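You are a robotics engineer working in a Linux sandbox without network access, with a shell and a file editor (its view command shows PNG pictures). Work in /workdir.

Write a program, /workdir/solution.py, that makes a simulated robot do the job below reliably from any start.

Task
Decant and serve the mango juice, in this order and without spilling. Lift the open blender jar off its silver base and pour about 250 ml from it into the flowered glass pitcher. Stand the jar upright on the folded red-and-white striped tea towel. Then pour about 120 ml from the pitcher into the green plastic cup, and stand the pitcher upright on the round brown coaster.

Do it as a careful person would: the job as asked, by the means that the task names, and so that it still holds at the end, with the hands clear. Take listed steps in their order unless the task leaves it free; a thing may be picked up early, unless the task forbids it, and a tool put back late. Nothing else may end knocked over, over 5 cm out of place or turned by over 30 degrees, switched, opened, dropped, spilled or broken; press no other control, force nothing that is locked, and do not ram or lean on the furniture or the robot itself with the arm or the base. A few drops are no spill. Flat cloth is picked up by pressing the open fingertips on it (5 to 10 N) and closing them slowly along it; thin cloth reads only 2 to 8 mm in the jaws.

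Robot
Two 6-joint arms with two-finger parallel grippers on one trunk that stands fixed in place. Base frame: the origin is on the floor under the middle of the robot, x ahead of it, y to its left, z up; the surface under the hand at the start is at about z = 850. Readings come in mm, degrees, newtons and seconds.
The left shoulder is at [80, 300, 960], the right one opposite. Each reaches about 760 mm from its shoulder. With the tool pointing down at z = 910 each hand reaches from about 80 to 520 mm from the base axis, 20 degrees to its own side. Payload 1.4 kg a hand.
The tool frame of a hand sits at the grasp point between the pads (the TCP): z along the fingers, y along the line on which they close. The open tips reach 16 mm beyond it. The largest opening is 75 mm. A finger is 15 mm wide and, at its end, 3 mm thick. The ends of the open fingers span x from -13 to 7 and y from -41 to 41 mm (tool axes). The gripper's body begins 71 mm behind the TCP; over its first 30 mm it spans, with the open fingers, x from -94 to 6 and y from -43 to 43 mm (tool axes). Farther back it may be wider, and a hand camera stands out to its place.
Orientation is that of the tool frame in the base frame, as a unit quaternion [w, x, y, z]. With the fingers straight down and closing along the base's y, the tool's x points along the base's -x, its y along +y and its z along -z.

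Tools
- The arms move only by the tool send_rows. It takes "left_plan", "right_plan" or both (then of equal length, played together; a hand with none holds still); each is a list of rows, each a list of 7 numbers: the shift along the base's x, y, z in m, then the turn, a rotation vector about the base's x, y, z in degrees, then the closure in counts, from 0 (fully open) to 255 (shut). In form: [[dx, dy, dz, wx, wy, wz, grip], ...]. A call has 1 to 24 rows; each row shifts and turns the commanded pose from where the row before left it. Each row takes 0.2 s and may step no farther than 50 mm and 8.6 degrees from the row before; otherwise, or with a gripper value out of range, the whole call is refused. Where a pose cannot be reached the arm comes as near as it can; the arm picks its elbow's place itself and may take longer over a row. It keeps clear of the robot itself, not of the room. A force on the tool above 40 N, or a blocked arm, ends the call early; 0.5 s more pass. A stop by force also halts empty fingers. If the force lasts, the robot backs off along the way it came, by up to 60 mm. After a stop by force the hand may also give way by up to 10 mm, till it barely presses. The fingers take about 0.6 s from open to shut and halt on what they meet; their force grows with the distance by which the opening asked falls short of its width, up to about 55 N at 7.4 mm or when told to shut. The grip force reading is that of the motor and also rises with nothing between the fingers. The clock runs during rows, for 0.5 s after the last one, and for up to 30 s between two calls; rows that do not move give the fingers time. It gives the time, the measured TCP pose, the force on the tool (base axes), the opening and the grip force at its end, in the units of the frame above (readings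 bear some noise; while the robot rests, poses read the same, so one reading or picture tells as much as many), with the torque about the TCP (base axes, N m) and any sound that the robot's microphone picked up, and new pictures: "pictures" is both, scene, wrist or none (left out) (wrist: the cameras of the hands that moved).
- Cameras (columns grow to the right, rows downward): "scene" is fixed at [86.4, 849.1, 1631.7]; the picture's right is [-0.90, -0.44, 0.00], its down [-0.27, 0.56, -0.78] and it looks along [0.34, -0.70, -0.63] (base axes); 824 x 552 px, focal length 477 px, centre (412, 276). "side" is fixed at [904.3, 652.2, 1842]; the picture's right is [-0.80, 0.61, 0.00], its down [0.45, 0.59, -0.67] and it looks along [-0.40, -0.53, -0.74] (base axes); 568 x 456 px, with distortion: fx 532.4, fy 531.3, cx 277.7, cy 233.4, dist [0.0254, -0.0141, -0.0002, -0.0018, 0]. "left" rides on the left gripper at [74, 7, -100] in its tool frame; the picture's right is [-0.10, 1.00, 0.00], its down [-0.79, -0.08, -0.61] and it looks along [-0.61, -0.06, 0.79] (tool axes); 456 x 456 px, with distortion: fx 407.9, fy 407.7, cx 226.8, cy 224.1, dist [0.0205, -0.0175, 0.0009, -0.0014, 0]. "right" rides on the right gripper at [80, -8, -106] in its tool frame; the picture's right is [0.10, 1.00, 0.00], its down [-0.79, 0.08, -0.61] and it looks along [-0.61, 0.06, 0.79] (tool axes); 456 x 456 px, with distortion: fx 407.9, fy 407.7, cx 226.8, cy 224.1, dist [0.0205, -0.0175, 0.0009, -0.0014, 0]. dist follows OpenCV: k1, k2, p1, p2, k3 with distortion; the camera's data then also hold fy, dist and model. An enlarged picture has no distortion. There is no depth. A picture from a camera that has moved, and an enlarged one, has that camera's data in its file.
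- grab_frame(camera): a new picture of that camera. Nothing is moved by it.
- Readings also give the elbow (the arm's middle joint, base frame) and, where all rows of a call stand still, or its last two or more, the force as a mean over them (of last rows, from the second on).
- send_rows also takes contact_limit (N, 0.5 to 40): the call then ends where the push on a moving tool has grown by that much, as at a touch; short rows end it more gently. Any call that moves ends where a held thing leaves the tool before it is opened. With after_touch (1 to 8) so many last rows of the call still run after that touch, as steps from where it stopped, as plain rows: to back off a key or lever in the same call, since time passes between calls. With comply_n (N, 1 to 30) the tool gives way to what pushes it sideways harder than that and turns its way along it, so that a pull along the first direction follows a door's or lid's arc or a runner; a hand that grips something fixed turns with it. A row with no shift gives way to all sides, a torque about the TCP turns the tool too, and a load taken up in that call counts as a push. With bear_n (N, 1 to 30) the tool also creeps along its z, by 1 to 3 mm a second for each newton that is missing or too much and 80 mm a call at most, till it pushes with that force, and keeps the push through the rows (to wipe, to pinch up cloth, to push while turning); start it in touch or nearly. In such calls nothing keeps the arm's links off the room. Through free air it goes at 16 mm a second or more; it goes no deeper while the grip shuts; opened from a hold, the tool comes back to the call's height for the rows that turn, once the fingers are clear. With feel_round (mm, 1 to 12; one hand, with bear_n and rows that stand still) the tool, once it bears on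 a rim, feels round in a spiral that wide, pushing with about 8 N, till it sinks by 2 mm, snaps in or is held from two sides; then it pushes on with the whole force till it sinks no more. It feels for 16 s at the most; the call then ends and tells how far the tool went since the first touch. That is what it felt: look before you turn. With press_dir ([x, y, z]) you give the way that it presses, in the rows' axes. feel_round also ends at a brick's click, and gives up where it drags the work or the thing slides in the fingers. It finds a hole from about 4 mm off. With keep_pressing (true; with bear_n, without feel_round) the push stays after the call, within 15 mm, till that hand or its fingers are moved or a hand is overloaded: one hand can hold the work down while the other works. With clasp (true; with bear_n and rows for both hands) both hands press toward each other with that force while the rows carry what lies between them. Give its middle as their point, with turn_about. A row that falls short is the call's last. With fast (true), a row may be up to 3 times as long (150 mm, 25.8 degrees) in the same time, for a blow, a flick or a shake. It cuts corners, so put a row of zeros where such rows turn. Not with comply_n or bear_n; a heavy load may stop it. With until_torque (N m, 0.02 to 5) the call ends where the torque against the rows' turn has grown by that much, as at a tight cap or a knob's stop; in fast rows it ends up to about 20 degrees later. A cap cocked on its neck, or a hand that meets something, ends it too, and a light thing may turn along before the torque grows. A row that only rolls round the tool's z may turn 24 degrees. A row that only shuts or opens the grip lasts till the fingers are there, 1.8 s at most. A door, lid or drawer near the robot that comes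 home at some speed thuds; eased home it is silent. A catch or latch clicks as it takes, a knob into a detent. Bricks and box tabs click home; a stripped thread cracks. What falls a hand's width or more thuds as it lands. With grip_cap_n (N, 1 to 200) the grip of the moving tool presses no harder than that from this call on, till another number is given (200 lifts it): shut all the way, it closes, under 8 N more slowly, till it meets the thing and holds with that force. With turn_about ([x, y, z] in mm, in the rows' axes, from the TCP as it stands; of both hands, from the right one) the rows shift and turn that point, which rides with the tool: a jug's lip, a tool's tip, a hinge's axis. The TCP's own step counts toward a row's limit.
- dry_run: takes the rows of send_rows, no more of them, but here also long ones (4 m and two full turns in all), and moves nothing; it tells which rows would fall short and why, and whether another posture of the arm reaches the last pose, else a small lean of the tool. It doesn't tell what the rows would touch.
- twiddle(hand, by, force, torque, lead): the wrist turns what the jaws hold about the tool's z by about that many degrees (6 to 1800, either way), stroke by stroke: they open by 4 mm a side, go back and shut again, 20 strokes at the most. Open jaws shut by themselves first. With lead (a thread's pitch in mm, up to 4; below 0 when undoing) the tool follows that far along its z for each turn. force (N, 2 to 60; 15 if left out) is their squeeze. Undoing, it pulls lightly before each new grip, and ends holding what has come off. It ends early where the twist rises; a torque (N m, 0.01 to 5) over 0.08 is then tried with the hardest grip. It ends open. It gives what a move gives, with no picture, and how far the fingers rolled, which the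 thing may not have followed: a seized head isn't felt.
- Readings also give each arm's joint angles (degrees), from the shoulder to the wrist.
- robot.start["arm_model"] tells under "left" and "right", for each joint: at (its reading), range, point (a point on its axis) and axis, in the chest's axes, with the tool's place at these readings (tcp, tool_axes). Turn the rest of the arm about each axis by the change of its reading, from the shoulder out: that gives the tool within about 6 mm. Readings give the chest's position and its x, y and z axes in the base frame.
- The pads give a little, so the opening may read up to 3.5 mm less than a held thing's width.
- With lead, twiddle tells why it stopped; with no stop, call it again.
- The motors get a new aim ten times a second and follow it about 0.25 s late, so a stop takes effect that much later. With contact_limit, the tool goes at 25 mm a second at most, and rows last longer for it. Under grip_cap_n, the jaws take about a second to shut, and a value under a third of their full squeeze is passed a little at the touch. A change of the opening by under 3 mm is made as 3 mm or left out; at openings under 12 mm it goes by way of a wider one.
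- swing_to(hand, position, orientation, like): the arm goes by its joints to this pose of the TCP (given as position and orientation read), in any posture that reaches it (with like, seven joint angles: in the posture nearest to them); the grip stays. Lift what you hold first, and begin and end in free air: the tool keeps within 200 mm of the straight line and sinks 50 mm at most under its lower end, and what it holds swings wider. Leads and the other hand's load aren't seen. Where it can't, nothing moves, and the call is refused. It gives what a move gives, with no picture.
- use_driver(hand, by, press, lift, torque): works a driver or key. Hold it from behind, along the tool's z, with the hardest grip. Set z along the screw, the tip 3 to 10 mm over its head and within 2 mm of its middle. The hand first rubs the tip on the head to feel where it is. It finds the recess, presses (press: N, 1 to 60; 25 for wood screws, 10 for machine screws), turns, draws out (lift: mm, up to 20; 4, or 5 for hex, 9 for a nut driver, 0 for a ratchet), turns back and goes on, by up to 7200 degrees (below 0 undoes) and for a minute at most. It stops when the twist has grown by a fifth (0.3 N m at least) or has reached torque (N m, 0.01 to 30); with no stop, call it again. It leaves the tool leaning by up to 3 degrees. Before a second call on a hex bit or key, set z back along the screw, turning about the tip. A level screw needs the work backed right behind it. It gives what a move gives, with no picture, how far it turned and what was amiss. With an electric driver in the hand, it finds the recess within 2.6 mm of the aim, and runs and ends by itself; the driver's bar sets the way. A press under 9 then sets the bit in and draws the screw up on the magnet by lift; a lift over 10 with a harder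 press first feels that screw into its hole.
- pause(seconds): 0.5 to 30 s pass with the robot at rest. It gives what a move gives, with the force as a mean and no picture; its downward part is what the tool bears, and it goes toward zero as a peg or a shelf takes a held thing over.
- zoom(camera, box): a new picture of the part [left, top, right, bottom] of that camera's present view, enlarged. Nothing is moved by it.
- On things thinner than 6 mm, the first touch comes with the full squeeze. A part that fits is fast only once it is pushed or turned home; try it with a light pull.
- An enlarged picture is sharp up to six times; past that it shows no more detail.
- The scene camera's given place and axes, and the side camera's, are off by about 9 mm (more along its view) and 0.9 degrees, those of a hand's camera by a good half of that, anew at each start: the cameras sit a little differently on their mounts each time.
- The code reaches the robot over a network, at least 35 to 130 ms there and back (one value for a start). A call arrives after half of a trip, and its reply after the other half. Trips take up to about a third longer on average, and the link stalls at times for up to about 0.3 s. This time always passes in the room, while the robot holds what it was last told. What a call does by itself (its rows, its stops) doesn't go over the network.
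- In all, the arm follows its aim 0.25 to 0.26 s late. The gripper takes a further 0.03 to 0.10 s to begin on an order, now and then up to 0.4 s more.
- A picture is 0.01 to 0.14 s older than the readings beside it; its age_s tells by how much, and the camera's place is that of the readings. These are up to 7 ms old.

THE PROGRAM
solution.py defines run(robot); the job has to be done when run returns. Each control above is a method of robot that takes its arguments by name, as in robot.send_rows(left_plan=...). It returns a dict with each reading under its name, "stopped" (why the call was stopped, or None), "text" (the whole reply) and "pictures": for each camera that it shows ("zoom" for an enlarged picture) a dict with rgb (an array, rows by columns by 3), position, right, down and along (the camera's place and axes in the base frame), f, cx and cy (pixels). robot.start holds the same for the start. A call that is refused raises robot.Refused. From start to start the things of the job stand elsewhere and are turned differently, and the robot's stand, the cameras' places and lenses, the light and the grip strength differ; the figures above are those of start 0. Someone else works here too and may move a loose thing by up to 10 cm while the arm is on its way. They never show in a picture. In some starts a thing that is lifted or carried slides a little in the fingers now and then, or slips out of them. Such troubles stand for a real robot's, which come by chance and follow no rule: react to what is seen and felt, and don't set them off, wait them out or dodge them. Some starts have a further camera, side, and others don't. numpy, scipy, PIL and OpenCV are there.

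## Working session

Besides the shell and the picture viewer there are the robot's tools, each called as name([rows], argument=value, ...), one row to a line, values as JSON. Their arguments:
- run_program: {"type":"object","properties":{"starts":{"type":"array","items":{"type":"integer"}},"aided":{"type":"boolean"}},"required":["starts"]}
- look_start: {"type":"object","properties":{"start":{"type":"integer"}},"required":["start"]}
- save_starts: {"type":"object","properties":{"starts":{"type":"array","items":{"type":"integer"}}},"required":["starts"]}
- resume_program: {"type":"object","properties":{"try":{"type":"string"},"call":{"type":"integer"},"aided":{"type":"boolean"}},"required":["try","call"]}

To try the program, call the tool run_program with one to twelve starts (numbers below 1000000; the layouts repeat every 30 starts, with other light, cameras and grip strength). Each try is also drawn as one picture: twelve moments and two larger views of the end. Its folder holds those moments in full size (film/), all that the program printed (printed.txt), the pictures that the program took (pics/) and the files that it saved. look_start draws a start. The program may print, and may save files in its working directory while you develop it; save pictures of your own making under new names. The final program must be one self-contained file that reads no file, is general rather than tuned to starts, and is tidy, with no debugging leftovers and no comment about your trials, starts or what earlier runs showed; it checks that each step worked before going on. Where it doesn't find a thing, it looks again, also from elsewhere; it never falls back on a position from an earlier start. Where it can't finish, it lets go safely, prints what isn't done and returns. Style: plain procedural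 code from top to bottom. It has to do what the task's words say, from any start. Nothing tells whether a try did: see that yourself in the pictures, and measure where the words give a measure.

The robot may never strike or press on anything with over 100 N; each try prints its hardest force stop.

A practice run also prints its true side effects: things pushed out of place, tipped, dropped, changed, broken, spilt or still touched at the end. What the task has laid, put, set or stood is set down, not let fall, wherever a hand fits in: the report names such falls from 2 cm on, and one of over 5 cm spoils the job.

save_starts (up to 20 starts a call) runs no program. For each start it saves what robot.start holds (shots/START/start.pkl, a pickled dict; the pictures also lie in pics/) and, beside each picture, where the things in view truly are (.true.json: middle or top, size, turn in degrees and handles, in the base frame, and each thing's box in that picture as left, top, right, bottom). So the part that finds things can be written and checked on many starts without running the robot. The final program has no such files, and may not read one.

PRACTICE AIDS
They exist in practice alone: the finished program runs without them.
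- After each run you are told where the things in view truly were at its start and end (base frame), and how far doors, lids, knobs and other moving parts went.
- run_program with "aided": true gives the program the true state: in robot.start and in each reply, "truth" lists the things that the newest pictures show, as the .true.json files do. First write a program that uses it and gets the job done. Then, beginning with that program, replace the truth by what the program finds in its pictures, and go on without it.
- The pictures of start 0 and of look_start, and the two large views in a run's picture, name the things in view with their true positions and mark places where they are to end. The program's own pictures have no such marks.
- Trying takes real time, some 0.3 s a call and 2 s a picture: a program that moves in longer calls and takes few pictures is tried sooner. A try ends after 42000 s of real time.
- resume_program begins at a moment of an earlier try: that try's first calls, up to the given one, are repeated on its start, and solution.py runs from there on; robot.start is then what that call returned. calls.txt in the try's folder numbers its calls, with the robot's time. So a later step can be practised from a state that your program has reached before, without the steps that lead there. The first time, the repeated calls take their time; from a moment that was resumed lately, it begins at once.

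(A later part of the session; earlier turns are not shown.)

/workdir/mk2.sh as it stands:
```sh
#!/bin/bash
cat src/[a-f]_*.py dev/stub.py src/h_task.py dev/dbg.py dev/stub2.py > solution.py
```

```bash
cd /workdir && cat src/c_know.py src/d_move.py src/e_plan.py
```

```text
# ---------------------------------------------------------------- what is known, and how well
#
# One Kalman filter holds the poses of the things, the errors of the cameras and the errors of
# the arms' readings.  A pose may hang on a parent: a hand's camera or a held vessel on the true
# tool, and that on the tool's reading.

def spread(mm, degrees):
    return np.r_[np.broadcast_to(mm, 3), np.broadcast_to(degrees, 3)].astype(float)


def standing_spread(mm, yaw):
    return spread([mm, mm, 0.3], [0.1, 0.1, yaw])


def block(name):
    k = 6 * S["order"].index(name)
    return slice(k, k + 6)


def believe(name, T, sigma, parent=None):
    """Start a pose afresh, with the given standard deviations."""
    if name not in S["order"]:
        S["order"].append(name)
        S["cov"] = np.pad(S["cov"], (0, 6))
    S["pose"][name] = T
    S["parent"].pop(name, None)
    if parent:
        S["parent"][name] = parent
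    S["cov"][block(name)] = S["cov"][:, block(name)] = 0
    doubt(name, sigma)


def doubt(name, sigma):
    S["cov"][block(name), block(name)] += np.diag(sigma ** 2)


def located(name, dx=None):
    """A pose in the base frame, optionally for a change dx of the filter's state."""
    if name is None:
        return np.eye(4)
    T = S["pose"][name]
    if dx is not None and name in S["order"]:
        T = nudge(T, dx[..., block(name)])
    return located(S["parent"].get(name), dx) @ T


def seen_from(frame, name):
    """A pose in another frame, and its derivative by the filter's state."""
    dx = np.eye(len(S["cov"])) * 0.01
    T = inv(located(frame)) @ located(name)
    return T, between(T, inv(located(frame, dx)) @ located(name, dx)).T / 0.01


def hang(name, parent):
    """Let a thing move with another frame from now on."""
    T, H = seen_from(parent, name)
    F = np.eye(len(S["cov"]))
    F[block(name)] = H
    S["cov"], S["pose"][name] = F @ S["cov"] @ F.T, T
    S["parent"].pop(name, None)
    if parent:
        S["parent"][name] = parent


def correct(H, residual, noise):
    """Take in the measurement H dx = residual, which has the covariance noise."""
    P = S["cov"]
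    gain = np.linalg.solve(H @ P @ H.T + noise, H @ P).T
    S["cov"] = P - gain @ H @ P
    S["cov"] = (S["cov"] + S["cov"].T) / 2
    dx = gain @ residual
    for name in S["order"]:
        S["pose"][name] = nudge(S["pose"][name], dx[block(name)])


def camera_pose(picture):
    T = shift(*picture["position"])
    axes = np.array([picture["right"], picture["down"], picture["along"]], float).T
    T[:3, :3] = Rotation.from_matrix(axes).as_matrix()
    return T


def reading(reply, hand):
    w, x, y, z = reply[hand + "_orientation"]
    T = shift(*reply[hand + "_position"])
    T[:3, :3] = Rotation.from_quat([x, y, z, w]).as_matrix()
    return T


def take_readings(reply):
    """Follow the arms' readings; their errors grow less certain as they move."""
    for hand in HANDS:
        T = reading(reply, hand)
        step = between(S["pose"][hand + " reading"], T)
        way = size(step[:3]) / 400 + size(step[3:]) / 60
        if way > 0.004:
            doubt(hand, spread(3.0, 1.8) * np.sqrt(min(way, 1.0)))
        S["pose"][hand + " reading"], S[hand]["width"] = T, reply[hand + "_gripper_width"]


def begin(robot):
    S.clear()
    S.update(robot=robot, random=np.random.default_rng(1), pose={}, parent={}, order=[], found=[],
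             cov=np.zeros((0, 0)), lens={}, juice={"jar": 400.0, "pitcher": 0.0, "cup": 0.0})
    for hand in HANDS:
        T = S["pose"][hand + " reading"] = reading(robot.start, hand)
        S[hand] = dict(aim=joints_for(hand, T), command=T, trim=np.zeros(6), lag=np.zeros(6),
                       load=NO_LOAD, holds=None, opening=75.0, width=75.0)
        believe(hand, np.eye(4), spread(5.0, 2.5), hand + " reading")
    for camera, picture in robot.start["pictures"].items():
        S["lens"][camera] = dict(picture, size=np.array(picture["rgb"].shape[1::-1]))
        if camera in HANDS:
            believe(camera + " camera", inv(located(camera)) @ camera_pose(picture), spread(3.0, 0.4), camera)
        else:
            believe(camera + " camera", camera_pose(picture), spread(7.0, 0.7))


# ---------------------------------------------------------------- moving a soft arm

def send(hand, postures, loads):
    """One call: command the postures, each beyond its aim by the sag and the friction."""
    arm, rows = S[hand], []
    grip = int(round(255 * (1 - arm["opening"] / 75)))
    for q, load in zip(postures, loads):
        arm["lag"] = np.clip(arm["lag"] + 8 * (q - arm["aim"]), -1, 1)
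        bend = sag(hand, q, load)
        lead = (FRICTION + FRICTION_PER_SAG * np.abs(bend)) * arm["lag"]
        command = tool_at(hand, np.clip(q + bend + lead + arm["trim"], JOINT_LOW, JOINT_HIGH))
        step = between(arm["command"], command)
        parts = int(max(size(step[:3]) / 49, size(step[3:]) / 8.5)) + 1
        rows += [[*map(float, step / parts * [0.001, 0.001, 0.001, 1, 1, 1]), grip]] * parts
        arm.update(aim=q, load=load, command=command)
    for k in range(0, len(rows), 24):
        reply = S["robot"].send_rows(**{hand + "_plan": rows[k:k + 24]})
        take_readings(reply)
        if reply["stopped"]:
            arm.update(aim=posture(hand), command=located(hand + " reading"))
            raise GiveUp(f"the {hand} arm was stopped: {reply['stopped']}")


def posture(hand):
    return joints_for(hand, located(hand + " reading"))


def follow(hand, path, pace=1.0, load=None, rows=2):
    """Ease along a path of postures, while the load changes to the given one."""
    arm = S[hand]
    path = np.vstack([arm["aim"], path])
    tools = tool_at(hand, path)
    steps = between(tools[:-1], tools[1:])
    way = np.r_[0, np.cumsum(np.maximum(size(steps[:, :3]) / 22, size(steps[:, 3:]) / 4) / pace + 1e-6)]
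    calls = int(way[-1] / 22) + 1
    rows = max(int(way[-1] / calls) + 2, rows)
    t = np.linspace(0, 1, rows + 1)[1:]
    first, last = arm["load"], arm["load"] if load is None else load
    for k in range(calls):
        share = (k + t - 0.4 * np.sin(2 * np.pi * t) / (2 * np.pi)) / calls
        postures = np.stack([np.interp(share * way[-1], way, joint) for joint in path.T], -1)
        send(hand, postures, first + share[:, None] * (last - first))


def reading_for(hand, T):
    """What the tool will read when it truly is at the pose T."""
    return T @ inv(S["pose"][hand])


def slide(hand, tools, **how):
    """Move the true tool through the given poses on straight lines."""
    corners = np.concatenate([tool_at(hand, S[hand]["aim"])[None], reading_for(hand, tools).reshape(-1, 4, 4)])
    line = np.concatenate([blend(A, B, 7)[1:] for A, B in zip(corners, corners[1:])])
    follow(hand, joints_for(hand, line), **how)


def travel(hand, T):
    """Take the true tool to the pose T, round whatever is in the way."""
    follow(hand, route(hand, joints_for(hand, reading_for(hand, T))), 0.9 if S[hand]["holds"] else 1.4)


def settle(hand, mm=1.5):
    """Trim the command until the arm reads what it aims at."""
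    arm = S[hand]
    for _ in range(3):
        off = between(located(hand + " reading"), tool_at(hand, arm["aim"]))
        if size(off[:3]) < mm and size(off[3:]) < 0.4 * mm:
            return
        arm["trim"] = np.clip(arm["trim"] + 0.7 * (arm["aim"] - posture(hand)), -6, 6)
        follow(hand, arm["aim"])


def relax(hand):
    """Aim at where the arm is, so that it pushes no more than its load needs."""
    S[hand].update(aim=posture(hand), trim=np.zeros(6), lag=np.zeros(6))


def set_jaws(hand, opening):
    S[hand]["opening"] = opening
    follow(hand, S[hand]["aim"], rows=5)


def wait(seconds):
    take_readings(S["robot"].pause(seconds=seconds))


# ---------------------------------------------------------------- room to move

ROOMY = 9.0         # room is counted in degrees to a joint limit, or in units of 2.5 mm of gap
TIGHT = 1.5
CARRY_HEIGHT = COUNTER + 150


def cones_of(poses):
    """The cones (x, y, z0, z1, r0, r1) that cover the given standing things."""
    rows = [[*carry(T, [[x, 0, 0]])[0, :2], T[2, 3] + z0, T[2, 3] + z1, r0, r1]
            for name, T in poses.items() for x, z0, z1, r0, r1 in BULK[name.split()[0]]]
    return np.array(rows).reshape(-1, 6)


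def standing(*without):
    """The poses of all known things that no hand holds."""
    return {name: located(name) for name in S["found"]
            if name not in without and name not in S["parent"]}


def gap(points, radii, poses):
    """The least distance from balls (..., n, 3) to the given standing things."""
    least = np.full(points.shape[:-2], 500.0)
    for x, y, z0, z1, r0, r1 in cones_of(poses):
        z = points[..., 2]
        side = np.hypot(points[..., 0] - x, points[..., 1] - y) - np.interp(z, [z0, z1], [r0, r1])
        end = np.maximum(z - z1, z0 - z)
        d = np.hypot(np.maximum(side, 0), np.maximum(end, 0)) + np.minimum(np.maximum(side, end), 0)
        least = np.minimum(least, (d - radii).min(-1))
    return least


def ball_gap(points, radii, centres, others):
    d = (points ** 2).sum(-1)[..., None] + (centres ** 2).sum(-1) - 2 * points @ centres.T
    return ((np.sqrt(np.maximum(d, 0)) - others).min(-1) - radii).min(-1)


def moving_balls(hand, q, name=None, grasp=None):
    """Balls round an arm in the postures q, and round what it holds."""
    centres, radii = arm_balls(hand, q)
    if name is None:
        return centres, radii
    points = carry(tool_at(hand, q) @ inv(grasp), skin(name))
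    return np.concatenate([centres, points], -2), np.r_[radii, np.full(points.shape[-2], 3.0)]


def holding(hand):
    """What a hand holds and the tool's pose in that thing's frame, or two times None."""
    name = S[hand]["holds"]
    return (name, inv(S["pose"][name])) if name else (None, None)


def room(hand, q, poses, name=None, grasp=None, load=NO_LOAD, avoid=None):
    """The room of an arm in the postures q among standing things and the balls to avoid."""
    centres, radii = moving_balls(hand, q, name, grasp)
    arm = len(arm_balls(hand, np.zeros(6))[1])
    clear = np.minimum(gap(centres, radii, poses), (centres[..., :arm, 2] - radii[:arm]).min(-1) - COUNTER)
    if avoid is not None:
        clear = np.minimum(clear, ball_gap(centres, radii, *avoid) - 10)
    return np.minimum(joint_room(hand, q, load), clear / 2.5)


def other_arm(hand):
    other = OTHER[hand]
    return moving_balls(other, S[other]["aim"], *holding(other))


def route(hand, goal):
    """Postures that lead round all obstacles to the posture goal; a held vessel stays upright."""
    start, rng = S[hand]["aim"], S["random"]
    name, grasp = holding(hand)
    t = np.linspace(0, 1, 37)
    bumps = np.stack([np.interp(t, [0, 1 / 3, 2 / 3], [0, 1, 0]), np.interp(t, [1 / 3, 2 / 3, 1], [0, 1, 0])], -1)
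    for spread, count in ((0, 1), (0.5, 60), (1, 150), (1.8, 300)):
        detours = bumps @ (rng.normal(size=(count, 2, 6)) * 0.6 + rng.normal(size=(count, 1, 6))) * spread
        if name:
            A, B = tool_at(hand, np.stack([start, goal])) @ inv(grasp)
            vessel = nudge(A, t[:, None] * between(A, B) + detours * [50, 50, 40, 0, 0, 12])
            q = joints_for(hand, vessel @ grasp)
        else:
            q = start + t[:, None] * (goal - start) + detours * [16, 18, 18, 20, 16, 10]
        free = room(hand, q, standing(), name, grasp, S[hand]["load"], other_arm(hand))
        wanted = np.minimum(ROOMY, np.minimum(free[0, 0] + 20 * t, free[0, -1] + 20 * (1 - t)))
        lack = np.maximum(wanted - free, 0).max(-1)
        if name:
            lowest = min(A[2, 3], B[2, 3], CARRY_HEIGHT) - 5
            lack = np.maximum(lack, (lowest - vessel[..., 2, 3].min(-1)) / 2.5)
        best = np.argmin(size(np.diff(q, axis=1)).sum(-1) + 100 * lack)
        if lack[best] < 1 + 2 * spread:
            return q[best]
    raise GiveUp(f"no free way for the {hand} arm")


# ---------------------------------------------------------------- choosing grasps and poses

YAWS = np.arange(-180, 180, 7.5)


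def way_in(grasp):
    """Tool poses that lead to a grasp: from behind a handle, or from above the rim."""
    share = np.linspace(1, 0, 5)
    if grasp[2, 3] > 190:
        return shift(z=45 * share) @ grasp
    back = -62 * unit(grasp[:3, 2] * [1, 1, 0])
    return shift(back[0] * share, back[1] * share, 14 * share) @ grasp


def way_out(grasp):
    """The way back from a grasp; the fingers dip, which lifts the camera off the counter."""
    dip = max(np.degrees(np.arcsin(grasp[2, 2])) + 8, 0)
    return way_in(grasp)[::-1] @ turn("y", np.linspace(0, dip, 5))


def pick_room(hand, name, poses, grasp, around, lift):
    """The room for taking a vessel that stands at any of the poses."""
    free = room(hand, joints_for(hand, poses[..., None, :, :] @ way_in(grasp)[::2]), around).min(-1)
    raised = shift(z=np.array([0, lift])) @ poses[..., None, :, :] @ grasp
    loaded = joint_room(hand, joints_for(hand, raised), load_of(name, grasp)).min(-1)
    return np.minimum(free, loaded)


def pour_room(hand, name, grasp, mouth, around):
    """For each of YAWS, the room for tilting a vessel over a mouth."""
    tilts = np.array([0, 25, 50, 65, 75, 85, POUR_PATH[name][-1, 0]])
    q = joints_for(hand, pouring(name, mouth, YAWS[:, None], tilts) @ grasp)
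    free = joint_room(hand, q).min(-1)
    near = free > 0
    free[near] = room(hand, q[near], around, name, grasp, load_of(name, grasp, 30)).min(-1)
    return free


def stand_room(hand, name, grasp, spot, around):
    """For each of YAWS, the room for standing a vessel on a spot and drawing the hand off."""
    down = upright(spot, YAWS)
    q = joints_for(hand, shift(z=np.array([0, 60, CARRY_HEIGHT - spot[2]])) @ down[:, None] @ grasp)
    free = room(hand, q, around, name, grasp).min(-1)
    free = np.minimum(free, joint_room(hand, q, load_of(name, grasp)).min(-1) + 10)
    return np.minimum(free, room(hand, joints_for(hand, down @ way_out(grasp)[-1]), around)) + 1


def best_yaw(free, near):
    """The yaw with enough room that is the least turn away from the yaw near."""
    turned = np.abs((YAWS - near + 180) % 360 - 180)
    k = np.argmax(np.minimum(free, 2 * ROOMY) - turned / 30)
    if free[k] < -2:
        raise GiveUp("the place is out of reach or too crowded")
    return YAWS[k]


def lift_of(name):
    return 22.0 if name == "jar" else CARRY_HEIGHT - COUNTER


def around_later(name):
    """The things that will stand round a vessel when its turn comes."""
    around = standing(name, "towel", "coaster")
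    if name == "pitcher" and S["juice"]["pitcher"] == 0:
        around["jar"] = upright(top_of("towel"), 90)
    return around


def serving_options(name, into, onto):
    """Each (hand, grasp, room for the pour and for standing the vessel down afterwards)."""
    around, options = around_later(name), []
    for hand in HANDS:
        for grasp in handle_grasps(name):
            free = stand_room(hand, name, grasp, top_of(onto), around).max()
            if free > 0:
                free = min(free, pour_room(hand, name, grasp, top_of(into), around).max())
            options.append((hand, grasp, free))
    return options


def grasp_rooms(name, poses, options, ignore=()):
    """The room of each option (first axis) for a vessel that stands at each of the poses."""
    around = {k: T for k, T in around_later(name).items() if k not in ignore}
    return np.array([np.minimum(free, pick_room(hand, name, poses, grasp, around, lift_of(name)))
                     if free > 0 else np.full(poses.shape[:-2], free - 50.0)
                     for hand, grasp, free in options])


def liking(options):
    """Better is a nearly level grasp that turns the spout toward the other hand's camera."""
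    return np.array([-4 * abs(grasp[2, 2] + 0.1) - 3 * (grasp[1, 2] * HANDS[hand] > 0)
                     for hand, grasp, _ in options])


def choose_grasp(name, options, ignore=()):
    """The hand and the handle grasp with the most room, and that room."""
    free = grasp_rooms(name, located(name), options, ignore)
    k = np.argmax(np.minimum(free, 1.6 * ROOMY) + liking(options))
    return options[k][0], options[k][1], free[k]


def choose_shift(options, keep_clear):
    """How to move the pitcher by its rim: its handle within easy reach, clear of some balls."""
    now = located("pitcher")
    dx, dy, dyaw = grid([0, -40, -80, -120], [-60, 0, 60], np.arange(-105, 106, 15))
    moves = np.stack([dx, dy, 0 * dx, 0 * dx, 0 * dx, dyaw], -1)
    ways = nudge(now, moves[:, None] * np.linspace(0, 1, 6)[:, None])
    around = standing("pitcher")
    clear = gap(carry(ways, skin("pitcher")), 0.0, around)
    clear = np.minimum(clear[:, -1], clear[:, 1:].min(-1) + 10) / 2.5
    on_counter = ways[:, -1, 0, 3] > min(place(located(k))[0] for k in ("cup", "coaster")) + 40
    gain = (np.minimum(grasp_rooms("pitcher", ways[:, -1], options), ROOMY) + liking(options)[:, None]).max(0)
    if keep_clear is not None:
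        beside = gap(carry(inv(ways[:, -1]), keep_clear[0]), keep_clear[1], {"pitcher": np.eye(4)})
        gain = np.minimum(gain, beside / 2.5)
    gain = np.where(on_counter | (dx == 0), gain, -99) - np.hypot(dx, dy) / 80 - np.abs(dyaw) / 60
    best = (-np.inf,)
    for hand in HANDS:
        for grasp in rim_grasps():
            start = pick_room(hand, "pitcher", now, grasp, around, 20)
            if start < TIGHT:
                continue
            q = joints_for(hand, shift(z=15) @ ways @ grasp)
            free = room(hand, q, around, load=load_of("pitcher", grasp)).min(-1)
            free = np.minimum(np.minimum(free, start), clear)
            score = gain + 2 * np.minimum(free - 0.7 * ROOMY, 0) - 12 * grasp[2, 2]
            score[free < TIGHT] = -np.inf
            if score.max() > best[0]:
                best = (score.max(), hand, grasp, ways[np.argmax(score), -1])
    if len(best) == 1:
        raise GiveUp("the pitcher is out of reach")
    return best[1:]


def swept(hand, tools, name=None, grasp=None):
    """The balls that an arm passes through in the given tool poses."""
    centres, radii = moving_balls(hand, joints_for(hand, tools), name, grasp)
    return centres.reshape(-1, 3), np.tile(radii, len(tools))
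```

```bash
cd /workdir && cat src/f_view.py src/h_task.py
```

```text
# ---------------------------------------------------------------- pictures and viewpoints

# Corners of a finger in the tool frame, y counted outward from its pad.
FINGER = np.array([[-4, -1, 21], [-4, 5, 21], [7, 11, -17], [7, 48, -62], [-75, -3, -66], [-14, -3, 8]])
PALM = np.array([[8, -70, -61], [8, 70, -61], [8, 70, -85], [8, -70, -85]])


def project(view, points):
    """Pixels of points given in the camera's frame."""
    return points[..., :2] / np.maximum(points[..., 2:], 1) * view["f"] + [view["cx"], view["cy"]]


def own_fingers(view, hand, width):
    """A mask of where a hand hides the view of its own camera."""
    mask = np.zeros(view["size"][::-1], np.uint8)
    for part in [PALM] + [(FINGER + [0, width / 2, 0]) * [1, side, 1] for side in (1, -1)]:
        pixels = project(view, carry(inv(S["pose"][hand + " camera"]), part))
        cv2.fillPoly(mask, [cv2.convexHull(pixels.astype(np.int32))], 1)
    return mask


def blockers(camera, *without):
    """Balls round the arms and the opaque things that may hide something from a camera."""
    balls = [arm_balls(hand, posture(hand)) for hand in HANDS if hand != camera]
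    for name, T in standing(*without).items():
        if name in ("blender", "cup", "jar"):
            _, _, top, low, high = BULK[name][0]
            z = np.linspace(0.3, 0.8, 3) * HEIGHT[name]
            balls.append((carry(T, z[:, None] * UP), np.full(3, min(low, high, 85))))
    return np.concatenate([c for c, _ in balls]), np.concatenate([r for _, r in balls])


def hidden(eye, points, balls):
    """Which points (n, 3) lie behind a ball as seen from each eye (..., 3)."""
    rays, offsets = points - eye[..., None, :], balls[0] - eye[..., None, :]
    along = unit(rays) @ np.swapaxes(offsets, -1, -2)
    aside = (offsets ** 2).sum(-1)[..., None, :] - along ** 2
    return ((aside < balls[1] ** 2) & (along > 0) & (along < size(rays)[..., None] - balls[1] / 2)).any(-1)


def in_sight(camera, poses, points, balls):
    """Which points a camera would see from each of the poses."""
    lens = S["lens"][camera]
    local = carry(inv(poses), points)
    pixels = project(lens, local).astype(int)
    seen = (local[..., 2] > 50) & (pixels > 12).all(-1) & (pixels < lens["size"] - 12).all(-1)
    if camera in HANDS:
        pixels = np.clip(pixels, 0, lens["size"] - 1)
        seen &= own_fingers(lens, camera, 75)[pixels[..., 1], pixels[..., 0]] == 0
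    return seen & ~hidden(place(poses), points, balls)


def viewpoints(hand, points, elevation, distance, avoid=None, names=(), facing=None):
    """The best few tool poses from which a hand's camera sees the points.

    They keep clear of the balls to avoid, and rather look against the direction facing."""
    rng, n = S["random"], 14000
    root = ARM_ROOT * [1, HANDS[hand], 1]
    eyes = root + rng.uniform([60, -520, -40], [600, 520, 520], (n, 3))
    ray = (points.min(0) + points.max(0)) / 2 - eyes
    rise = np.degrees(np.arcsin(-unit(ray)[:, 2]))
    cameras = (upright(eyes, np.degrees(np.arctan2(ray[:, 1], ray[:, 0]))) @ turn("y", 90 + rise)
               @ turn("z", 90 + rng.uniform(-125, 125, n))
               @ turn("x", rng.normal(-6, 7, n)) @ turn("y", rng.normal(0, 5, n)))
    tools = cameras @ inv(S["pose"][hand + " camera"])
    q = joints_for(hand, tools)
    score = -((rise - elevation) / 40) ** 2 - 0.8 * np.log(size(ray) / distance) ** 2 - size(ray) / 3000
    score -= size(q - S[hand]["aim"]) / 1500
    if facing is not None:
        score -= 0.25 * np.maximum(unit(ray) @ facing, -0.2)
    wrist = carry(tools, WRIST_IN_TOOL[None])[:, 0] - root
    keep = np.flatnonzero((joint_room(hand, q) > 6) & (size(wrist[:, :2]) > 130) & (wrist[:, 0] > 0))
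    keep = keep[np.argsort(-score[keep])]
    others, balls = other_arm(hand), blockers(hand, *names)
    if avoid is not None:
        others = tuple(np.concatenate(pair) for pair in zip(others, avoid))
        balls = tuple(np.concatenate([a, b[avoid[1] > 25]]) for a, b in zip(balls, avoid))
    clear = [room(hand, part, standing(), avoid=(others[0], others[1] + 20)) > 6 for part in np.array_split(q[keep], 24)]
    keep = keep[np.concatenate(clear)][:400]
    score = score[keep] + 1.5 * in_sight(hand, cameras[keep], points, balls).mean(-1)
    return tools[keep[np.argsort(-score)[:6]]]


def snap(camera, points=None, margin=30.0):
    """A picture from a camera, enlarged round the given points; None if they are out of view."""
    lens = S["lens"][camera]
    low, high = np.zeros(2), lens["size"]
    if points is not None:
        local = carry(inv(located(camera + " camera")), points)
        pixels = project(lens, local)
        pad = margin * lens["f"] / max(local[:, 2].mean(), 50)
        low, high = np.clip([pixels.min(0) - pad, pixels.max(0) + pad], 0, lens["size"])
        if (high - low).min() < 25:
            return None
    reply = S["robot"].zoom(camera=camera, box=[int(v) for v in (*low, *high)])
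    view = reply["pictures"]["zoom"]
    return dict(view, camera=camera, size=np.array(view["rgb"].shape[1::-1]))


def outline_of(*names):
    return np.concatenate([carry(located(name), skin(name.split()[0])) for name in names])


# ---------------------------------------------------------------- the steps of the job

JAW_GAP = 42.0      # the opening for going round a handle or a rim


def rest_pose(hand):
    return shift(290, 430 * HANDS[hand], 1230) @ pointing(15 * HANDS[hand], 35)


def raise_arms():
    """Lift both hands straight up out of the things, then draw them back."""
    for hand in HANDS:
        start = located(hand)
        x, y, z = place(start)
        pitches, path = np.arange(90, 15, -5), []
        for height in np.linspace(z + 40, COUNTER + 290, 6):
            tools = shift(x, y, height) @ pointing(0, pitches)
            wanted = np.interp(height, [COUNTER + 130, COUNTER + 290], [90, 45])
            fit = np.minimum(joint_room(hand, joints_for(hand, tools)), 4) - np.abs(pitches - wanted) / 50
            path.append(tools[np.argmax(fit)])
        slide(hand, np.array(path + [rest_pose(hand)]), pace=1.4)


def move_to_look(hand, points, elevation, distance, **how):
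    """Bring an empty hand's camera to where it sees the points; tells whether it could."""
    for tool in viewpoints(hand, points, elevation, distance, **how):
        try:
            path = route(hand, joints_for(hand, reading_for(hand, tool)))
        except GiveUp:
            continue
        S[hand]["opening"] = 75.0
        follow(hand, path, 1.4)
        return True
    return False


def rest(hand):
    if size(place(located(hand)) - place(rest_pose(hand))) > 40:
        travel(hand, rest_pose(hand))


def reach_grasp(hand, name, grasp):
    """Guide the open jaws round a grasp by the hand's camera; False if the vessel has moved."""
    planned = located(name)
    way = way_in(grasp)
    S[hand]["opening"] = 75.0
    travel(hand, planned @ way[0])
    for stop in (0, 0, 2, 4):
        if stop == 2:
            set_jaws(hand, JAW_GAP)
        slide(hand, located(name) @ way[max(stop - 1, 0):stop + 1], pace=0.45)
        settle(hand)
        sure = look([hand], name)
        moved = between(planned, located(name))
        if (stop == 0 and not sure) or size(moved[:3]) > 35 or size(moved[3:]) > 20:
            slide(hand, planned @ way[stop::-1], pace=0.5)
            return False
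    slide(hand, located(name) @ grasp, pace=0.3)
    settle(hand)
    return True


def grip_and_lift(hand, name, height):
    """Shut the jaws, take over the vessel's weight and raise it; False if they hold nothing."""
    set_jaws(hand, 0.0)
    if not 1.5 < S[hand]["width"] < 22:
        return False
    relax(hand)
    doubt(name, spread(2.0, 2.0))
    hang(name, hand)
    S[hand]["holds"] = name
    slide(hand, shift(z=3) @ located(hand), load=load_of(name, holding(hand)[1]), rows=8)
    slide(hand, shift(z=height) @ tool_at(hand, S[hand]["aim"]) @ S["pose"][hand], pace=0.25)
    doubt(name, spread(4.0, 3.0))
    return True


def put(hand, pose, **how):
    """Move the held vessel through the given poses."""
    slide(hand, pose @ holding(hand)[1], **how)


def let_go(hand, spot, grasp):
    """Lower the held vessel till the spot bears it, open the jaws and draw the hand off."""
    name = S[hand]["holds"]
    down = upright(spot, yaw_of(located(name)))
    put(hand, shift(z=-8) @ down, pace=0.15)
    follow(hand, S[hand]["aim"], load=NO_LOAD, rows=8)
    relax(hand)
    set_jaws(hand, JAW_GAP)
    believe(name, upright([*place(located(name))[:2], spot[2]], yaw_of(located(name))), standing_spread(10, 8))
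    S[hand]["holds"] = None
    slide(hand, located(hand) @ inv(grasp) @ way_out(grasp), pace=0.45)


def shift_pitcher(options, keep_clear):
    """Take the pitcher by its rim, and turn and shift it just over the counter."""
    hand, grasp, goal = choose_shift(options, keep_clear)
    rest(OTHER[hand])
    if not reach_grasp(hand, "pitcher", grasp):
        return
    start = located("pitcher")
    if grip_and_lift(hand, "pitcher", 14):
        put(hand, shift(z=16) @ blend(start, goal, 6), pace=0.5)
        let_go(hand, place(goal), grasp)
    else:
        set_jaws(hand, JAW_GAP)
        slide(hand, start @ way_out(grasp), pace=0.5)
    inspect("pitcher", hand)


def inspect(name, hand):
    """Look closely at a standing thing with a hand's camera and with the fixed ones."""
    move_to_look(hand, outline_of(name), 35 if name == "pitcher" else 20, 340, names=[name])
    look(fixed_cameras() + [hand], name)


def fixed_cameras():
    return [camera for camera in S["lens"] if camera not in HANDS]


def ready_pitcher():
    """See to it that the pitcher's handle can be reached and that it leaves room for the jar."""
    options, keep_clear = serving_options("pitcher", "cup", "coaster"), None
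    if S["juice"]["pitcher"] == 0:
        hand, grasp, _ = choose_grasp("jar", serving_options("jar", "pitcher", "towel"), ["pitcher"])
        keep_clear = swept(hand, located("jar") @ way_in(grasp))
    for wanted in (5.5, 4, 3, TIGHT) if keep_clear else (TIGHT, TIGHT, 0):
        beside = gap(*keep_clear, {"pitcher": located("pitcher")}) / 2.5 if keep_clear else ROOMY
        if min(choose_grasp("pitcher", options)[2], beside) >= wanted:
            return
        shift_pitcher(options, keep_clear)


def pick_up(name, into, onto):
    """Lift a vessel by its handle; gives the hand and its grasp."""
    for _ in range(4):
        ready_pitcher()
        hand, grasp, free = choose_grasp(name, serving_options(name, into, onto))
        if free < -3:
            raise GiveUp(f"the handle of the {name} is out of reach")
        rest(OTHER[hand])
        inspect(name, hand)
        start = located(name)
        if not reach_grasp(hand, name, grasp):
            continue
        if grip_and_lift(hand, name, lift_of(name)):
            return hand, grasp
        set_jaws(hand, JAW_GAP)
        slide(hand, start @ way_out(grasp), pace=0.5)
    raise GiveUp(f"could not grip the {name}")


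def clear_of_blender(hand):
    """Bring the jar up and toward the arm's root, off the blender."""
    jar = located("jar")
    inward = 60 * unit((ARM_ROOT * [1, HANDS[hand], 1] - place(located(hand))) * [1, 1, 0])
    put(hand, shift(*np.array([inward * 0.2 + 8 * UP, inward + 28 * UP]).T) @ jar, pace=0.3)


def pour(hand, name, into, amount):
    """Tilt the held vessel over another until that has got the amount."""
    watcher, grasp = OTHER[hand], holding(hand)[1]
    around = standing("towel", "coaster")
    yaw = best_yaw(pour_room(hand, name, grasp, top_of(into), around), yaw_of(located(name)))
    onset = tilt_keeping(name, S["juice"][name])
    sweep = swept(hand, pouring(name, top_of(into), yaw, np.arange(0, 100, 15)) @ grasp, name, grasp)
    travel(hand, pouring(name, top_of(into), yaw, 0) @ grasp)
    watch_pour(watcher, name, into, pouring(name, top_of(into), yaw, onset), sweep)
    cameras = fixed_cameras() + [watcher]

    def tilt_to(tilt, pace):
        tilts = np.linspace(S["tilt"], tilt, 2 + int(abs(tilt - S["tilt"]) / 10))[1:]
        put(hand, pouring(name, top_of(into), yaw, tilts), pace=pace,
            load=load_of(name, holding(hand)[1], tilt))
        S["tilt"] = tilt

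    S["tilt"] = 0.0
    look(cameras, into, name)
    for tilt in (onset - 30, onset - 14, onset - 7):
        tilt_to(tilt, 0.6)
        settle(hand, 3)
        look(cameras, into, name)
    start = S["juice"][name]
    for step in range(40):
        tilt_to(S["tilt"] + (2 if S["juice"][into] < amount - 90 else 1), 0.15)
        wait(1.5)
        view = snap(watcher, outline_of(name, into))
        see(view, name)
        S["juice"][into] = juice_in(view, into, start)
        S["juice"][name] = start - S["juice"][into]
        if S["juice"][into] > amount - 10:
            break
    tilt_to(S["tilt"] - 8, 0.4)
    wait(2)
    look(cameras, into, name)
    snap(watcher, outline_of(into))
    tilt_to(45, 0.5)
    tilt_to(0, 0.7)


def watch_pour(hand, name, into, pose, sweep):
    """Place the free hand's camera to see the lip, the mouth under it and the juice."""
    source = carry(pose, skin(name)[skin(name)[:, 2] > 100])
    points = np.concatenate([source, outline_of(into), outline_of(into)])
    elevation, distance = (48, 330) if into == "cup" else (15, 420)
    return move_to_look(hand, points, elevation, distance, avoid=sweep, names=[into],
                        facing=unit(pose[:3, 2] * [1, 1, 0]))


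def stand(hand, name, onto, grasp):
    """Stand the held vessel upright on the middle of a flat thing."""
    watcher, held = OTHER[hand], holding(hand)[1]
    rest(watcher)
    around = standing("towel", "coaster")
    yaw = best_yaw(stand_room(hand, name, held, top_of(onto), around), yaw_of(located(name)))
    column = shift(z=np.array([0, 70, CARRY_HEIGHT - top_of(onto)[2]])) @ upright(top_of(onto), yaw)
    travel(hand, column[-1] @ held)
    points = np.concatenate([carry(shift(z=30) @ column[0], skin(name)), outline_of(onto)])
    move_to_look(watcher, points, 25, 400, avoid=swept(hand, column @ held, name, held))
    cameras = fixed_cameras() + [watcher]
    look(cameras, onto)
    for height in (60, 22):
        put(hand, shift(z=height) @ upright(top_of(onto), yaw), pace=0.5)
        settle(hand, 2.5)
        look(cameras, name)
    put(hand, shift(z=14) @ upright(top_of(onto), yaw), pace=0.3)
    settle(hand, 2.5)
    let_go(hand, top_of(onto), grasp)
    look(cameras, name)
    rest(watcher)
    rest(hand)


def run(robot):
    begin(robot)
    todo = ["pour from the jar into the pitcher", "stand the jar on the towel",
            "pour from the pitcher into the cup", "stand the pitcher on the coaster"]
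    try:
        raise_arms()
        survey()
        for name, into, onto, amount in (("jar", "pitcher", "towel", JAR_POUR),
                                         ("pitcher", "cup", "coaster", CUP_POUR)):
            hand, grasp = pick_up(name, into, onto)
            if name == "jar":
                clear_of_blender(hand)
            pour(hand, name, into, amount)
            todo.pop(0)
            stand(hand, name, onto, grasp)
            todo.pop(0)
    except GiveUp as why:
        print(f"Stopped: {why}. Not done: {'; '.join(todo)}.")
```

```bash
cd /workdir && cat dev/stub.py dev/dbg.py dev/stub2.py dev/fake.py dev/truth.py dev/vis.py pr.sh mont.py
```

```text
def see(view,name):
    if view is None: return False
    T=truth_pose(name)
    if T is None: return False
    p=S['parent'].get(name); S['pose'][name]=inv(located(p))@T
    return True
def look(cameras,*names):
    ok=False
    for c in cameras:
        v=snap(c,outline_of(*names),45)
        for n in names: ok=see(v,n)
    return ok
def juice_in(view,into,start):
    name='jar' if into=='pitcher' else 'pitcher'
    return max(S['juice'][into],start-kept_at(name,tilt_of(located(name))))
def survey():
    for c in fixed_cameras(): snap(c)
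    for n in ('jar','pitcher','cup','coaster','towel'):
        believe(n,truth_pose(n,True),standing_spread(5,5)); S['found'].append(n)
    xy=place(located('jar'))[:2]
    for n,d in [('blender',(0,0))]+[(f'glass {i}',d) for i,d in enumerate([(-155,-330),(-165,-450),(-150,-570),(-140,-700)])]:
        believe(n,upright([*(xy+d),850],0),standing_spread(5,5)); S['found'].append(n)
    for c in fixed_cameras():
        for n in ('jar','pitcher','cup','towel'): snap(c,outline_of(n),80)
    for h in HANDS:
        for y in (380,120):
            x,yy=grid([400,520,650],[-150,0,150]); pts=np.stack([x,yy+y*HANDS[h],0*x+900],-1)
            move_to_look(h,pts,45,480); snap(h)
        rest(h)
    inspect('pitcher','left' if located('pitcher')[1,3]>0 else 'right')


# ======== development wrapper
import pickle, copy, time, io, traceback, builtins
from scipy.optimize import least_squares
NAMES={'jar':'blender jar','pitcher':'flowered glass pitcher','cup':'plastic cup','coaster':'coaster','towel':'folded tea towel'}
OBJ={'jar':([24,0,116],[104.8,0,150]),'pitcher':([16.5,0,108],[90.5,0,140])}
D={'truth':{},'fresh':{},'log':[],'out':io.StringIO(),'calls':0,'pics':0,'t':0}
def dprint(*a): builtins.print(f"[{D['calls']} t{D['t']:.0f}]",*a,file=D['out'])
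def pose_of_truth(name,t):
    if name not in OBJ: return upright([*t['centre'][:2],850],t['yaw'])
    c,hd=[np.array(x,float) for x in OBJ[name]]; d=np.array(t['handles'][0])-t['centre']
    if t['tilt']==0:
        T=upright([0,0,0],t['yaw']); T[:3,3]=t['centre']-T[:3,:3]@c; T[2,3]=t['foot_top_z'][0]; return T
    best=None
    for ti in (t['tilt'],-t['tilt']):
      for dy in((0,) if abs(ti)<60 else (0,90,180,270)):
        R0=turn('z',t['yaw']+dy)@turn('y',-ti)
        def f(v):
            R=nudge(R0,np.r_[0,0,0,v])[:3,:3]
            return np.r_[R@(hd-c)-d,(np.degrees(np.arccos(R[2,2]))-t['tilt'])*1.5,100*(R[:2,0]-np.hypot(*R[:2,0])*turn('z',t['yaw'])[:2,0])]
        s=least_squares(f,np.zeros(3)+.5)
        if best is None or s.cost<best[0]: best=(s.cost,nudge(R0,np.r_[0,0,0,s.x]))
    T=best[1]; T[:3,3]=t['centre']-T[:3,:3]@c
    return T
def truth_pose(name,any_age=False):
    t=D['truth' if any_age else 'fresh'].get(NAMES.get(name))
    return None if t is None else pose_of_truth(name,t)
def snapshot(): return copy.deepcopy({k:v for k,v in S.items() if k not in('robot','lens','random')})
class Spy:
    def __init__(s,robot): s.r=robot; s.start=robot.start; s.Refused=robot.Refused; s.note(robot.start)
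    def note(s,r):
        if r.get('truth'): D['fresh']={t['name']:t for t in r['truth']}; D['truth'].update(D['fresh'])
        D['t']=r.get('time_s',D['t'])
    def __getattr__(s,m):
        def call(**kw):
            r=getattr(s.r,m)(**kw); D['calls']+=1; s.note(r)
            e={'call':D['calls'],'m':m,'stack':[f.name for f in traceback.extract_stack()[:-1] if f.name in globals()],'reply':{k:v for k,v in r.items() if k not in('text','pictures','arm_model')}}
            if m=='zoom':
                D['pics']+=1; p=dict(r['pictures']['zoom']); p['png']=cv2.imencode('.png',p.pop('rgb'))[1]; e.update(view=p,camera=kw['camera'],S=snapshot())
            else: e['arms']={h:{k:S[h][k] for k in('aim','command','load','trim','holds')} for h in HANDS}
            D['log'].append(e); return r
        return call
def traced(f):
    def g(*a,**k):
        dprint('>',f.__name__,*[x for x in a if isinstance(x,(str,int,float))]); r=f(*a,**k)
        if isinstance(r,(bool,np.bool_)) and not r: dprint('<',f.__name__,r)
        return r
    return g
for _n in 'reach_grasp grip_and_lift let_go shift_pitcher inspect pick_up pour stand move_to_look survey'.split(): globals()[_n]=traced(globals()[_n])
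_run=run
def run(robot):
    t0=time.process_time(); t1=time.time()
    try: _run(Spy(robot))
    finally:
        dprint('cpu',round(time.process_time()-t0),'real',round(time.time()-t1),'pics',D['pics'])
        pickle.dump({'log':D['log'],'lens':{c:{k:v for k,v in l.items() if k!='rgb'} for c,l in S['lens'].items()}},open('log.pkl','wb')); open('out.txt','w').write(D['out'].getvalue())
_grip=grip_and_lift
def grip_and_lift(hand,name,height):
    r=_grip(hand,name,height); dprint('   width',S[hand]['width'],'qerr',(posture(hand)-S[hand]['aim']).round(1)); return r
_see=see
def see(view,name):
    a=located(name); r=_see(view,name); d=between(a,located(name))
    if view is not None and (size(d[:3])>3 or size(d[3:])>2): dprint('   see',view['camera'],name,d.round(0),'tilt',tilt_of(located(name)).round(1))
    return r
"kinematic stand-in for the robot, to shake out the planning"
import sys,pickle,json,glob,os; sys.path.insert(0,'dev')
exec(open('solution.py').read())
from truth import things
class Fake:
    class Refused(Exception): pass
    def __init__(s,k):
        s.start=pickle.load(open(f'/workdir/shots/{k}/start.pkl','rb')); s.start['truth']=list(things(k).values()); s.t=0
    def reply(s):
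        r={'stopped':None,'time_s':s.t}
        for h in HANDS:
            T=tool_at(h,S[h]['aim']); q=Rotation.from_matrix(T[:3,:3]).as_quat()
            r.update({h+'_position':place(T),h+'_orientation':[q[3],*q[:3]],h+'_gripper_width':max(S[h]['opening'],12)})
        return r
    def send_rows(s,**k):
        (h,rows),=k.items(); h=h[:-5]; s.t+=.2*len(rows)+.5
        return s.reply()
    def pause(s,seconds): s.t+=seconds; return s.reply()
    def zoom(s,camera,box): return dict(s.reply(),pictures={'zoom':dict(rgb=np.zeros((4,4,3),np.uint8))})
_tp=truth_pose
def truth_pose(n,a=False): return _tp(n,True) if a else located(n)
_send=send
def send(h,P,L):
    n,g=holding(h); 
    f=room(h,P,standing('towel','coaster','blender' if n=='jar' else ''),n,g,NO_LOAD,other_arm(h)).min(); st=[x.name for x in traceback.extract_stack()]
    if f<0 and not {'reach_grasp','grip_and_lift','let_go'}&set(st): print('   tight',h,round(f,1),round(joint_room(h,P).min(),1),st[-5:-2])
    if np.abs(np.diff(np.vstack([S[h]['aim'],P]),axis=0)).max()>15: print('   jump',h,st[-5:-2])
    _send(h,P,L)
_m=move_to_look
def move_to_look(h,P,e,d,**k):
    r=_m(h,P,e,d,**k)
    if 'avoid' in k:
        C=located(h+' camera'); ray=P.mean(0)-place(C); D['v']+=f" | {h[0]} {r and ''}vis{in_sight(h,C,P,tuple(np.concatenate([a,b[k['avoid'][1]>25]]) for a,b in zip(blockers(h,*k.get('names',())),k['avoid']))).mean():.2f} el{np.degrees(np.arcsin(-unit(ray)[2])):.0f} d{size(ray):.0f}"
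    return r
_r=route
def route(h,g):
    try: return _r(h,g)
    except GiveUp:
        n,gr=holding(h); print('  route fail',h,S[h]['aim'].round(),g.round(),room(h,np.stack([S[h]['aim'],g]),standing(),n,gr,NO_LOAD,other_arm(h)).round(1),place(located(h)).round(),place(tool_at(h,g)).round(),place(located(OTHER[h])).round()); raise
os.chdir('/tmp')
for k in map(int,sys.argv[1:]):
    D.update(v='',truth={},log=[],out=io.StringIO(),calls=0,pics=0); run(Fake(k)); o=D['out'].getvalue().splitlines()
    print(k,D['v'],[l for l in o if '<' in l] or '')
import json,glob,numpy as np
def things(s):
    T={}
    for f in glob.glob(f'/workdir/shots/{s}/pics/*.true.json'):
        for t in json.load(open(f))['things']:
            T.setdefault(t['name'],t)
    return T
def layout(s):
    T=things(s%30); o={}
    j=T['blender jar']; o['jar']=np.array(j['centre'][:2])+[13,-20]; o['jyaw']=123.
    p=T['flowered glass pitcher']; a=np.radians(p['yaw']); o['pit']=np.array(p['centre'][:2])-16.5*np.array([np.cos(a),np.sin(a)]); o['pyaw']=p['yaw']
    o['cup']=np.array(T['plastic cup']['centre'][:2]); o['coaster']=np.array(T['coaster']['centre'][:2]); o['towel']=np.array(T['folded tea towel']['centre'][:2]); o['tyaw']=T['folded tea towel']['yaw']
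    return o
import json,cv2,numpy as np
def load(png):
    c=json.load(open(png[:-4]+'.json')); c={k:(np.array(v,float) if isinstance(v,list) else v) for k,v in c.items()}
    c['rgb']=cv2.imread(png)[:,:,::-1].copy(); return c
def proj(c,P):
    d=np.asarray(P,float)-c['position']; z=d@c['along']
    x,y=(d@c['right'])/z,(d@c['down'])/z
    if 'dist' in c:
        k1,k2,p1,p2,_=c['dist']; r=x*x+y*y; g=1+k1*r+k2*r*r
        x,y=x*g+2*p1*x*y+p2*(r+2*x*x),y*g+p1*(r+2*y*y)+2*p2*x*y
    return np.stack([c['cx']+c['f']*x,c['cy']+c.get('fy',c['f'])*y],-1)
def U(a): return np.array([np.cos(np.radians(a)),np.sin(np.radians(a)),0])
def rect(c,o,eu,ev,ur,vr,s=3,grid=10):
    u=np.arange(ur[0],ur[1],1/s); v=np.arange(vr[1],vr[0],-1/s)
    P=np.array(o,float)+u[None,:,None]*np.array(eu)+v[:,None,None]*np.array(ev)
    uv=proj(c,P).astype(np.float32)-0.5
    im=cv2.remap(np.ascontiguousarray(c['rgb'][:,:,::-1]),uv[...,0],uv[...,1],cv2.INTER_CUBIC)
    if grid:
      for a in range(int(np.ceil(ur[0]/grid))*grid,int(ur[1]),grid):
        for b in range(int(np.ceil(vr[0]/grid))*grid,int(vr[1]),grid):
            x,y=int((a-ur[0])*s),int((vr[1]-b)*s)
            cv2.circle(im,(x,y),2 if a%(5*grid)==0 and b%(5*grid)==0 else 0,(0,0,255),-1)
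            if a%(2*grid)==0 and b-grid<vr[0]: cv2.putText(im,str(a),(x-10,im.shape[0]-3),0,.35,(0,0,255))
            if b%(2*grid)==0 and a-grid<ur[0]: cv2.putText(im,str(b),(0,y+3),0,.35,(0,0,255))
    return im
#!/bin/bash
d=$(ls -d /workdir/runs/*_start$1 | tail -1); echo $d; cat $d/out.txt 2>/dev/null; tail -${2:-20} $d/printed.txt
import sys,cv2,numpy as np
def mont(files,out,cols=3,w=640):
    ims=[]
    for f in files:
        im=cv2.imread(f) if isinstance(f,str) else f
        if im is None: continue
        im=cv2.resize(im,(w,int(im.shape[0]*w/im.shape[1])),interpolation=cv2.INTER_AREA if im.shape[1]>w else cv2.INTER_CUBIC)
        if isinstance(f,str): cv2.putText(im,f[-30:],(4,14),0,0.45,(0,0,255),1)
        ims.append(im)
    h=max(i.shape[0] for i in ims)
    rows=(len(ims)+cols-1)//cols
    M=np.zeros((rows*h,cols*w,3),np.uint8)
    for k,i in enumerate(ims):
        M[k//cols*h:k//cols*h+i.shape[0],k%cols*w:k%cols*w+w]=i
    cv2.imwrite(out,M)
if __name__=='__main__':
    mont(sys.argv[4:],sys.argv[1],int(sys.argv[2]),int(sys.argv[3]))
```

```bash
cd /workdir && ./mk2.sh
```

```text
(no output)
```

run_program(starts=[3,0], aided=true)

```text
start 3: the program ran to its end; ended at 139 s after 101 calls; force stops 0; side effects: blender jar is still touched; picture: runs/011_start3/film.png
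truly, at the start (base frame, mm): blender jar middle [777.0, 220.0, 1116.0], turned 123.0 degrees; flowered glass pitcher middle [539.0, 72.0, 958.0], turned 101.0 degrees; folded tea towel middle [469.0, 348.0, 858.0], turned 93.0 degrees; plastic cup middle [535.0, -108.0, 900.0], turned -18.0 degrees; coaster middle [378.0, 166.0, 853.0], turned -175.0 degrees; drinking glass middle [625.0, -250.0, 912.0], turned -70.0 degrees; drinking glass middle [640.0, -370.0, 912.0], turned -50.0 degrees; drinking glass middle [635.0, -130.0, 912.0], turned -90.0 degrees; drinking glass middle [650.0, -500.0, 912.0], turned -30.0 degrees; blender speed dial middle [695.0, 200.0, 936.0], turned to 0.0 degrees (shut 0.0, open 120.0); mango middle [718.0, 448.0, 883.0], turned -28.0 degrees; blender base middle [790.0, 200.0, 931.0], turned -90.0 degrees; mango middle [750.0, 527.0, 884.0], turned -20.0 degrees; left counter cupboard door middle [364.0, 143.0, 485.0], turned to 0.0 degrees (shut 0.0, open 108.0); green tray middle [781.0, 514.0, 864.0], turned -115.0 degrees; top counter drawer middle [563.0, 690.0, 735.0], slid to 0.0 (shut 0.0, open 475.0)
truly, at the end (base frame, mm): blender jar middle [443.0, 228.0, 1116.0], turned 119.0 degrees; flowered glass pitcher middle [539.0, 72.0, 958.0], turned 101.0 degrees; folded tea towel middle [469.0, 348.0, 858.0], turned 93.0 degrees; plastic cup middle [535.0, -108.0, 900.0], turned -18.0 degrees; coaster middle [378.0, 166.0, 853.0], turned -175.0 degrees; blender speed dial middle [695.0, 200.0, 936.0], turned to 0.0 degrees (shut 0.0, open 120.0); drive coupling middle [790.0, 200.0, 993.0], turned to 0.0 degrees (shut 0.0, open 360.0); mango middle [718.0, 448.0, 883.0], turned -28.0 degrees; blender base middle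 [790.0, 200.0, 931.0], turned -90.0 degrees
truly, parts that move: blender speed dial turns from 0 (shut) to 120 (open) degrees: 0 at the start, 0 to 0 on the way, 0 at the end; left counter cupboard door turns from 0 (shut) to 108 (open) degrees: 0 at the start, 0 to 0 on the way, 0 at the end; top counter drawer slides from 0 (shut) to 475 (open) mm: 0 at the start, 0 to 0 on the way, 0 at the end; pulse button slides from 0 (shut) to 3 (open) mm: -0 at the start, -0 to -0 on the way, -0 at the end; blender rotor turns from 0 (shut) to 360 (open) degrees: -1.3 at the start, -1.4 to -1.3 on the way, -1.4 at the end; drive coupling turns from 0 (shut) to 360 (open) degrees: 0 at the start, 0 to 0 on the way, 0 at the end; safety pin slides from 0 (shut) to 5 (open) mm: -0 at the start, -0 to -0 on the way, -0 at the end
Stopped: the place is out of reach or too crowded. Not done: stand the jar on the towel; pour from the pitcher into the cup; stand the pitcher on the coaster.

start 0: the program ran to its end; ended at 368 s after 263 calls; force stops 0; side effects: none; picture: runs/011_start0/film.png
truly, at the start (base frame, mm): blender jar middle [777.0, 170.0, 1116.0], turned 123.0 degrees; flowered glass pitcher middle [571.0, 101.0, 958.0], turned 5.0 degrees; folded tea towel middle [456.0, 447.0, 858.0], turned -127.0 degrees; plastic cup middle [534.0, -171.0, 900.0], turned 37.0 degrees; coaster middle [368.0, 126.0, 853.0], turned 5.0 degrees; drinking glass middle [625.0, -300.0, 912.0], turned -70.0 degrees; drinking glass middle [635.0, -180.0, 912.0], turned -90.0 degrees; drinking glass middle [640.0, -420.0, 912.0], turned -50.0 degrees; pulse button middle [703.0, 170.0, 902.0], slid to -0.0 (shut 0.0, open 3.0); blender speed dial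 middle [695.0, 150.0, 936.0], turned to 0.0 degrees (shut 0.0, open 120.0); mango middle [718.0, 398.0, 883.0], turned -28.0 degrees; drinking glass middle [650.0, -550.0, 912.0], turned -30.0 degrees; mango middle [750.0, 477.0, 884.0], turned -20.0 degrees; top counter drawer middle [563.0, 640.0, 735.0], slid to 0.0 (shut 0.0, open 475.0); right counter cupboard door middle [364.0, -393.0, 485.0], turned to 0.0 degrees (shut 0.0, open 108.0); green tray middle [781.0, 464.0, 864.0], turned -115.0 degrees
truly, at the end (base frame, mm): blender jar middle [450.0, 469.0, 983.0], turned 120.0 degrees; flowered glass pitcher middle [369.0, 110.0, 964.0], turned -89.0 degrees; folded tea towel middle [460.0, 448.0, 858.0], turned -127.0 degrees; plastic cup middle [534.0, -171.0, 900.0], turned 37.0 degrees; coaster middle [368.0, 126.0, 853.0], turned 5.0 degrees
truly, parts that move: pulse button slides from 0 (shut) to 3 (open) mm: -0 at the start, -0 to -0 on the way, -0 at the end; blender speed dial turns from 0 (shut) to 120 (open) degrees: 0 at the start, 0 to 0 on the way, 0 at the end; top counter drawer slides from 0 (shut) to 475 (open) mm: 0 at the start, 0 to 0 on the way, 0 at the end; right counter cupboard door turns from 0 (shut) to 108 (open) degrees: 0 at the start, 0 to 0 on the way, 0 at the end; drive coupling turns from 0 (shut) to 360 (open) degrees: -0 at the start, -0 to -0 on the way, -0 at the end; safety pin slides from 0 (shut) to 5 (open) mm: -0 at the start, -0 to -0 on the way, -0 at the end; blender rotor turns from 0 (shut) to 360 (open) degrees: -1.3 at the start, -1.3 to -1.3 on the way, -1.3 at the end
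```

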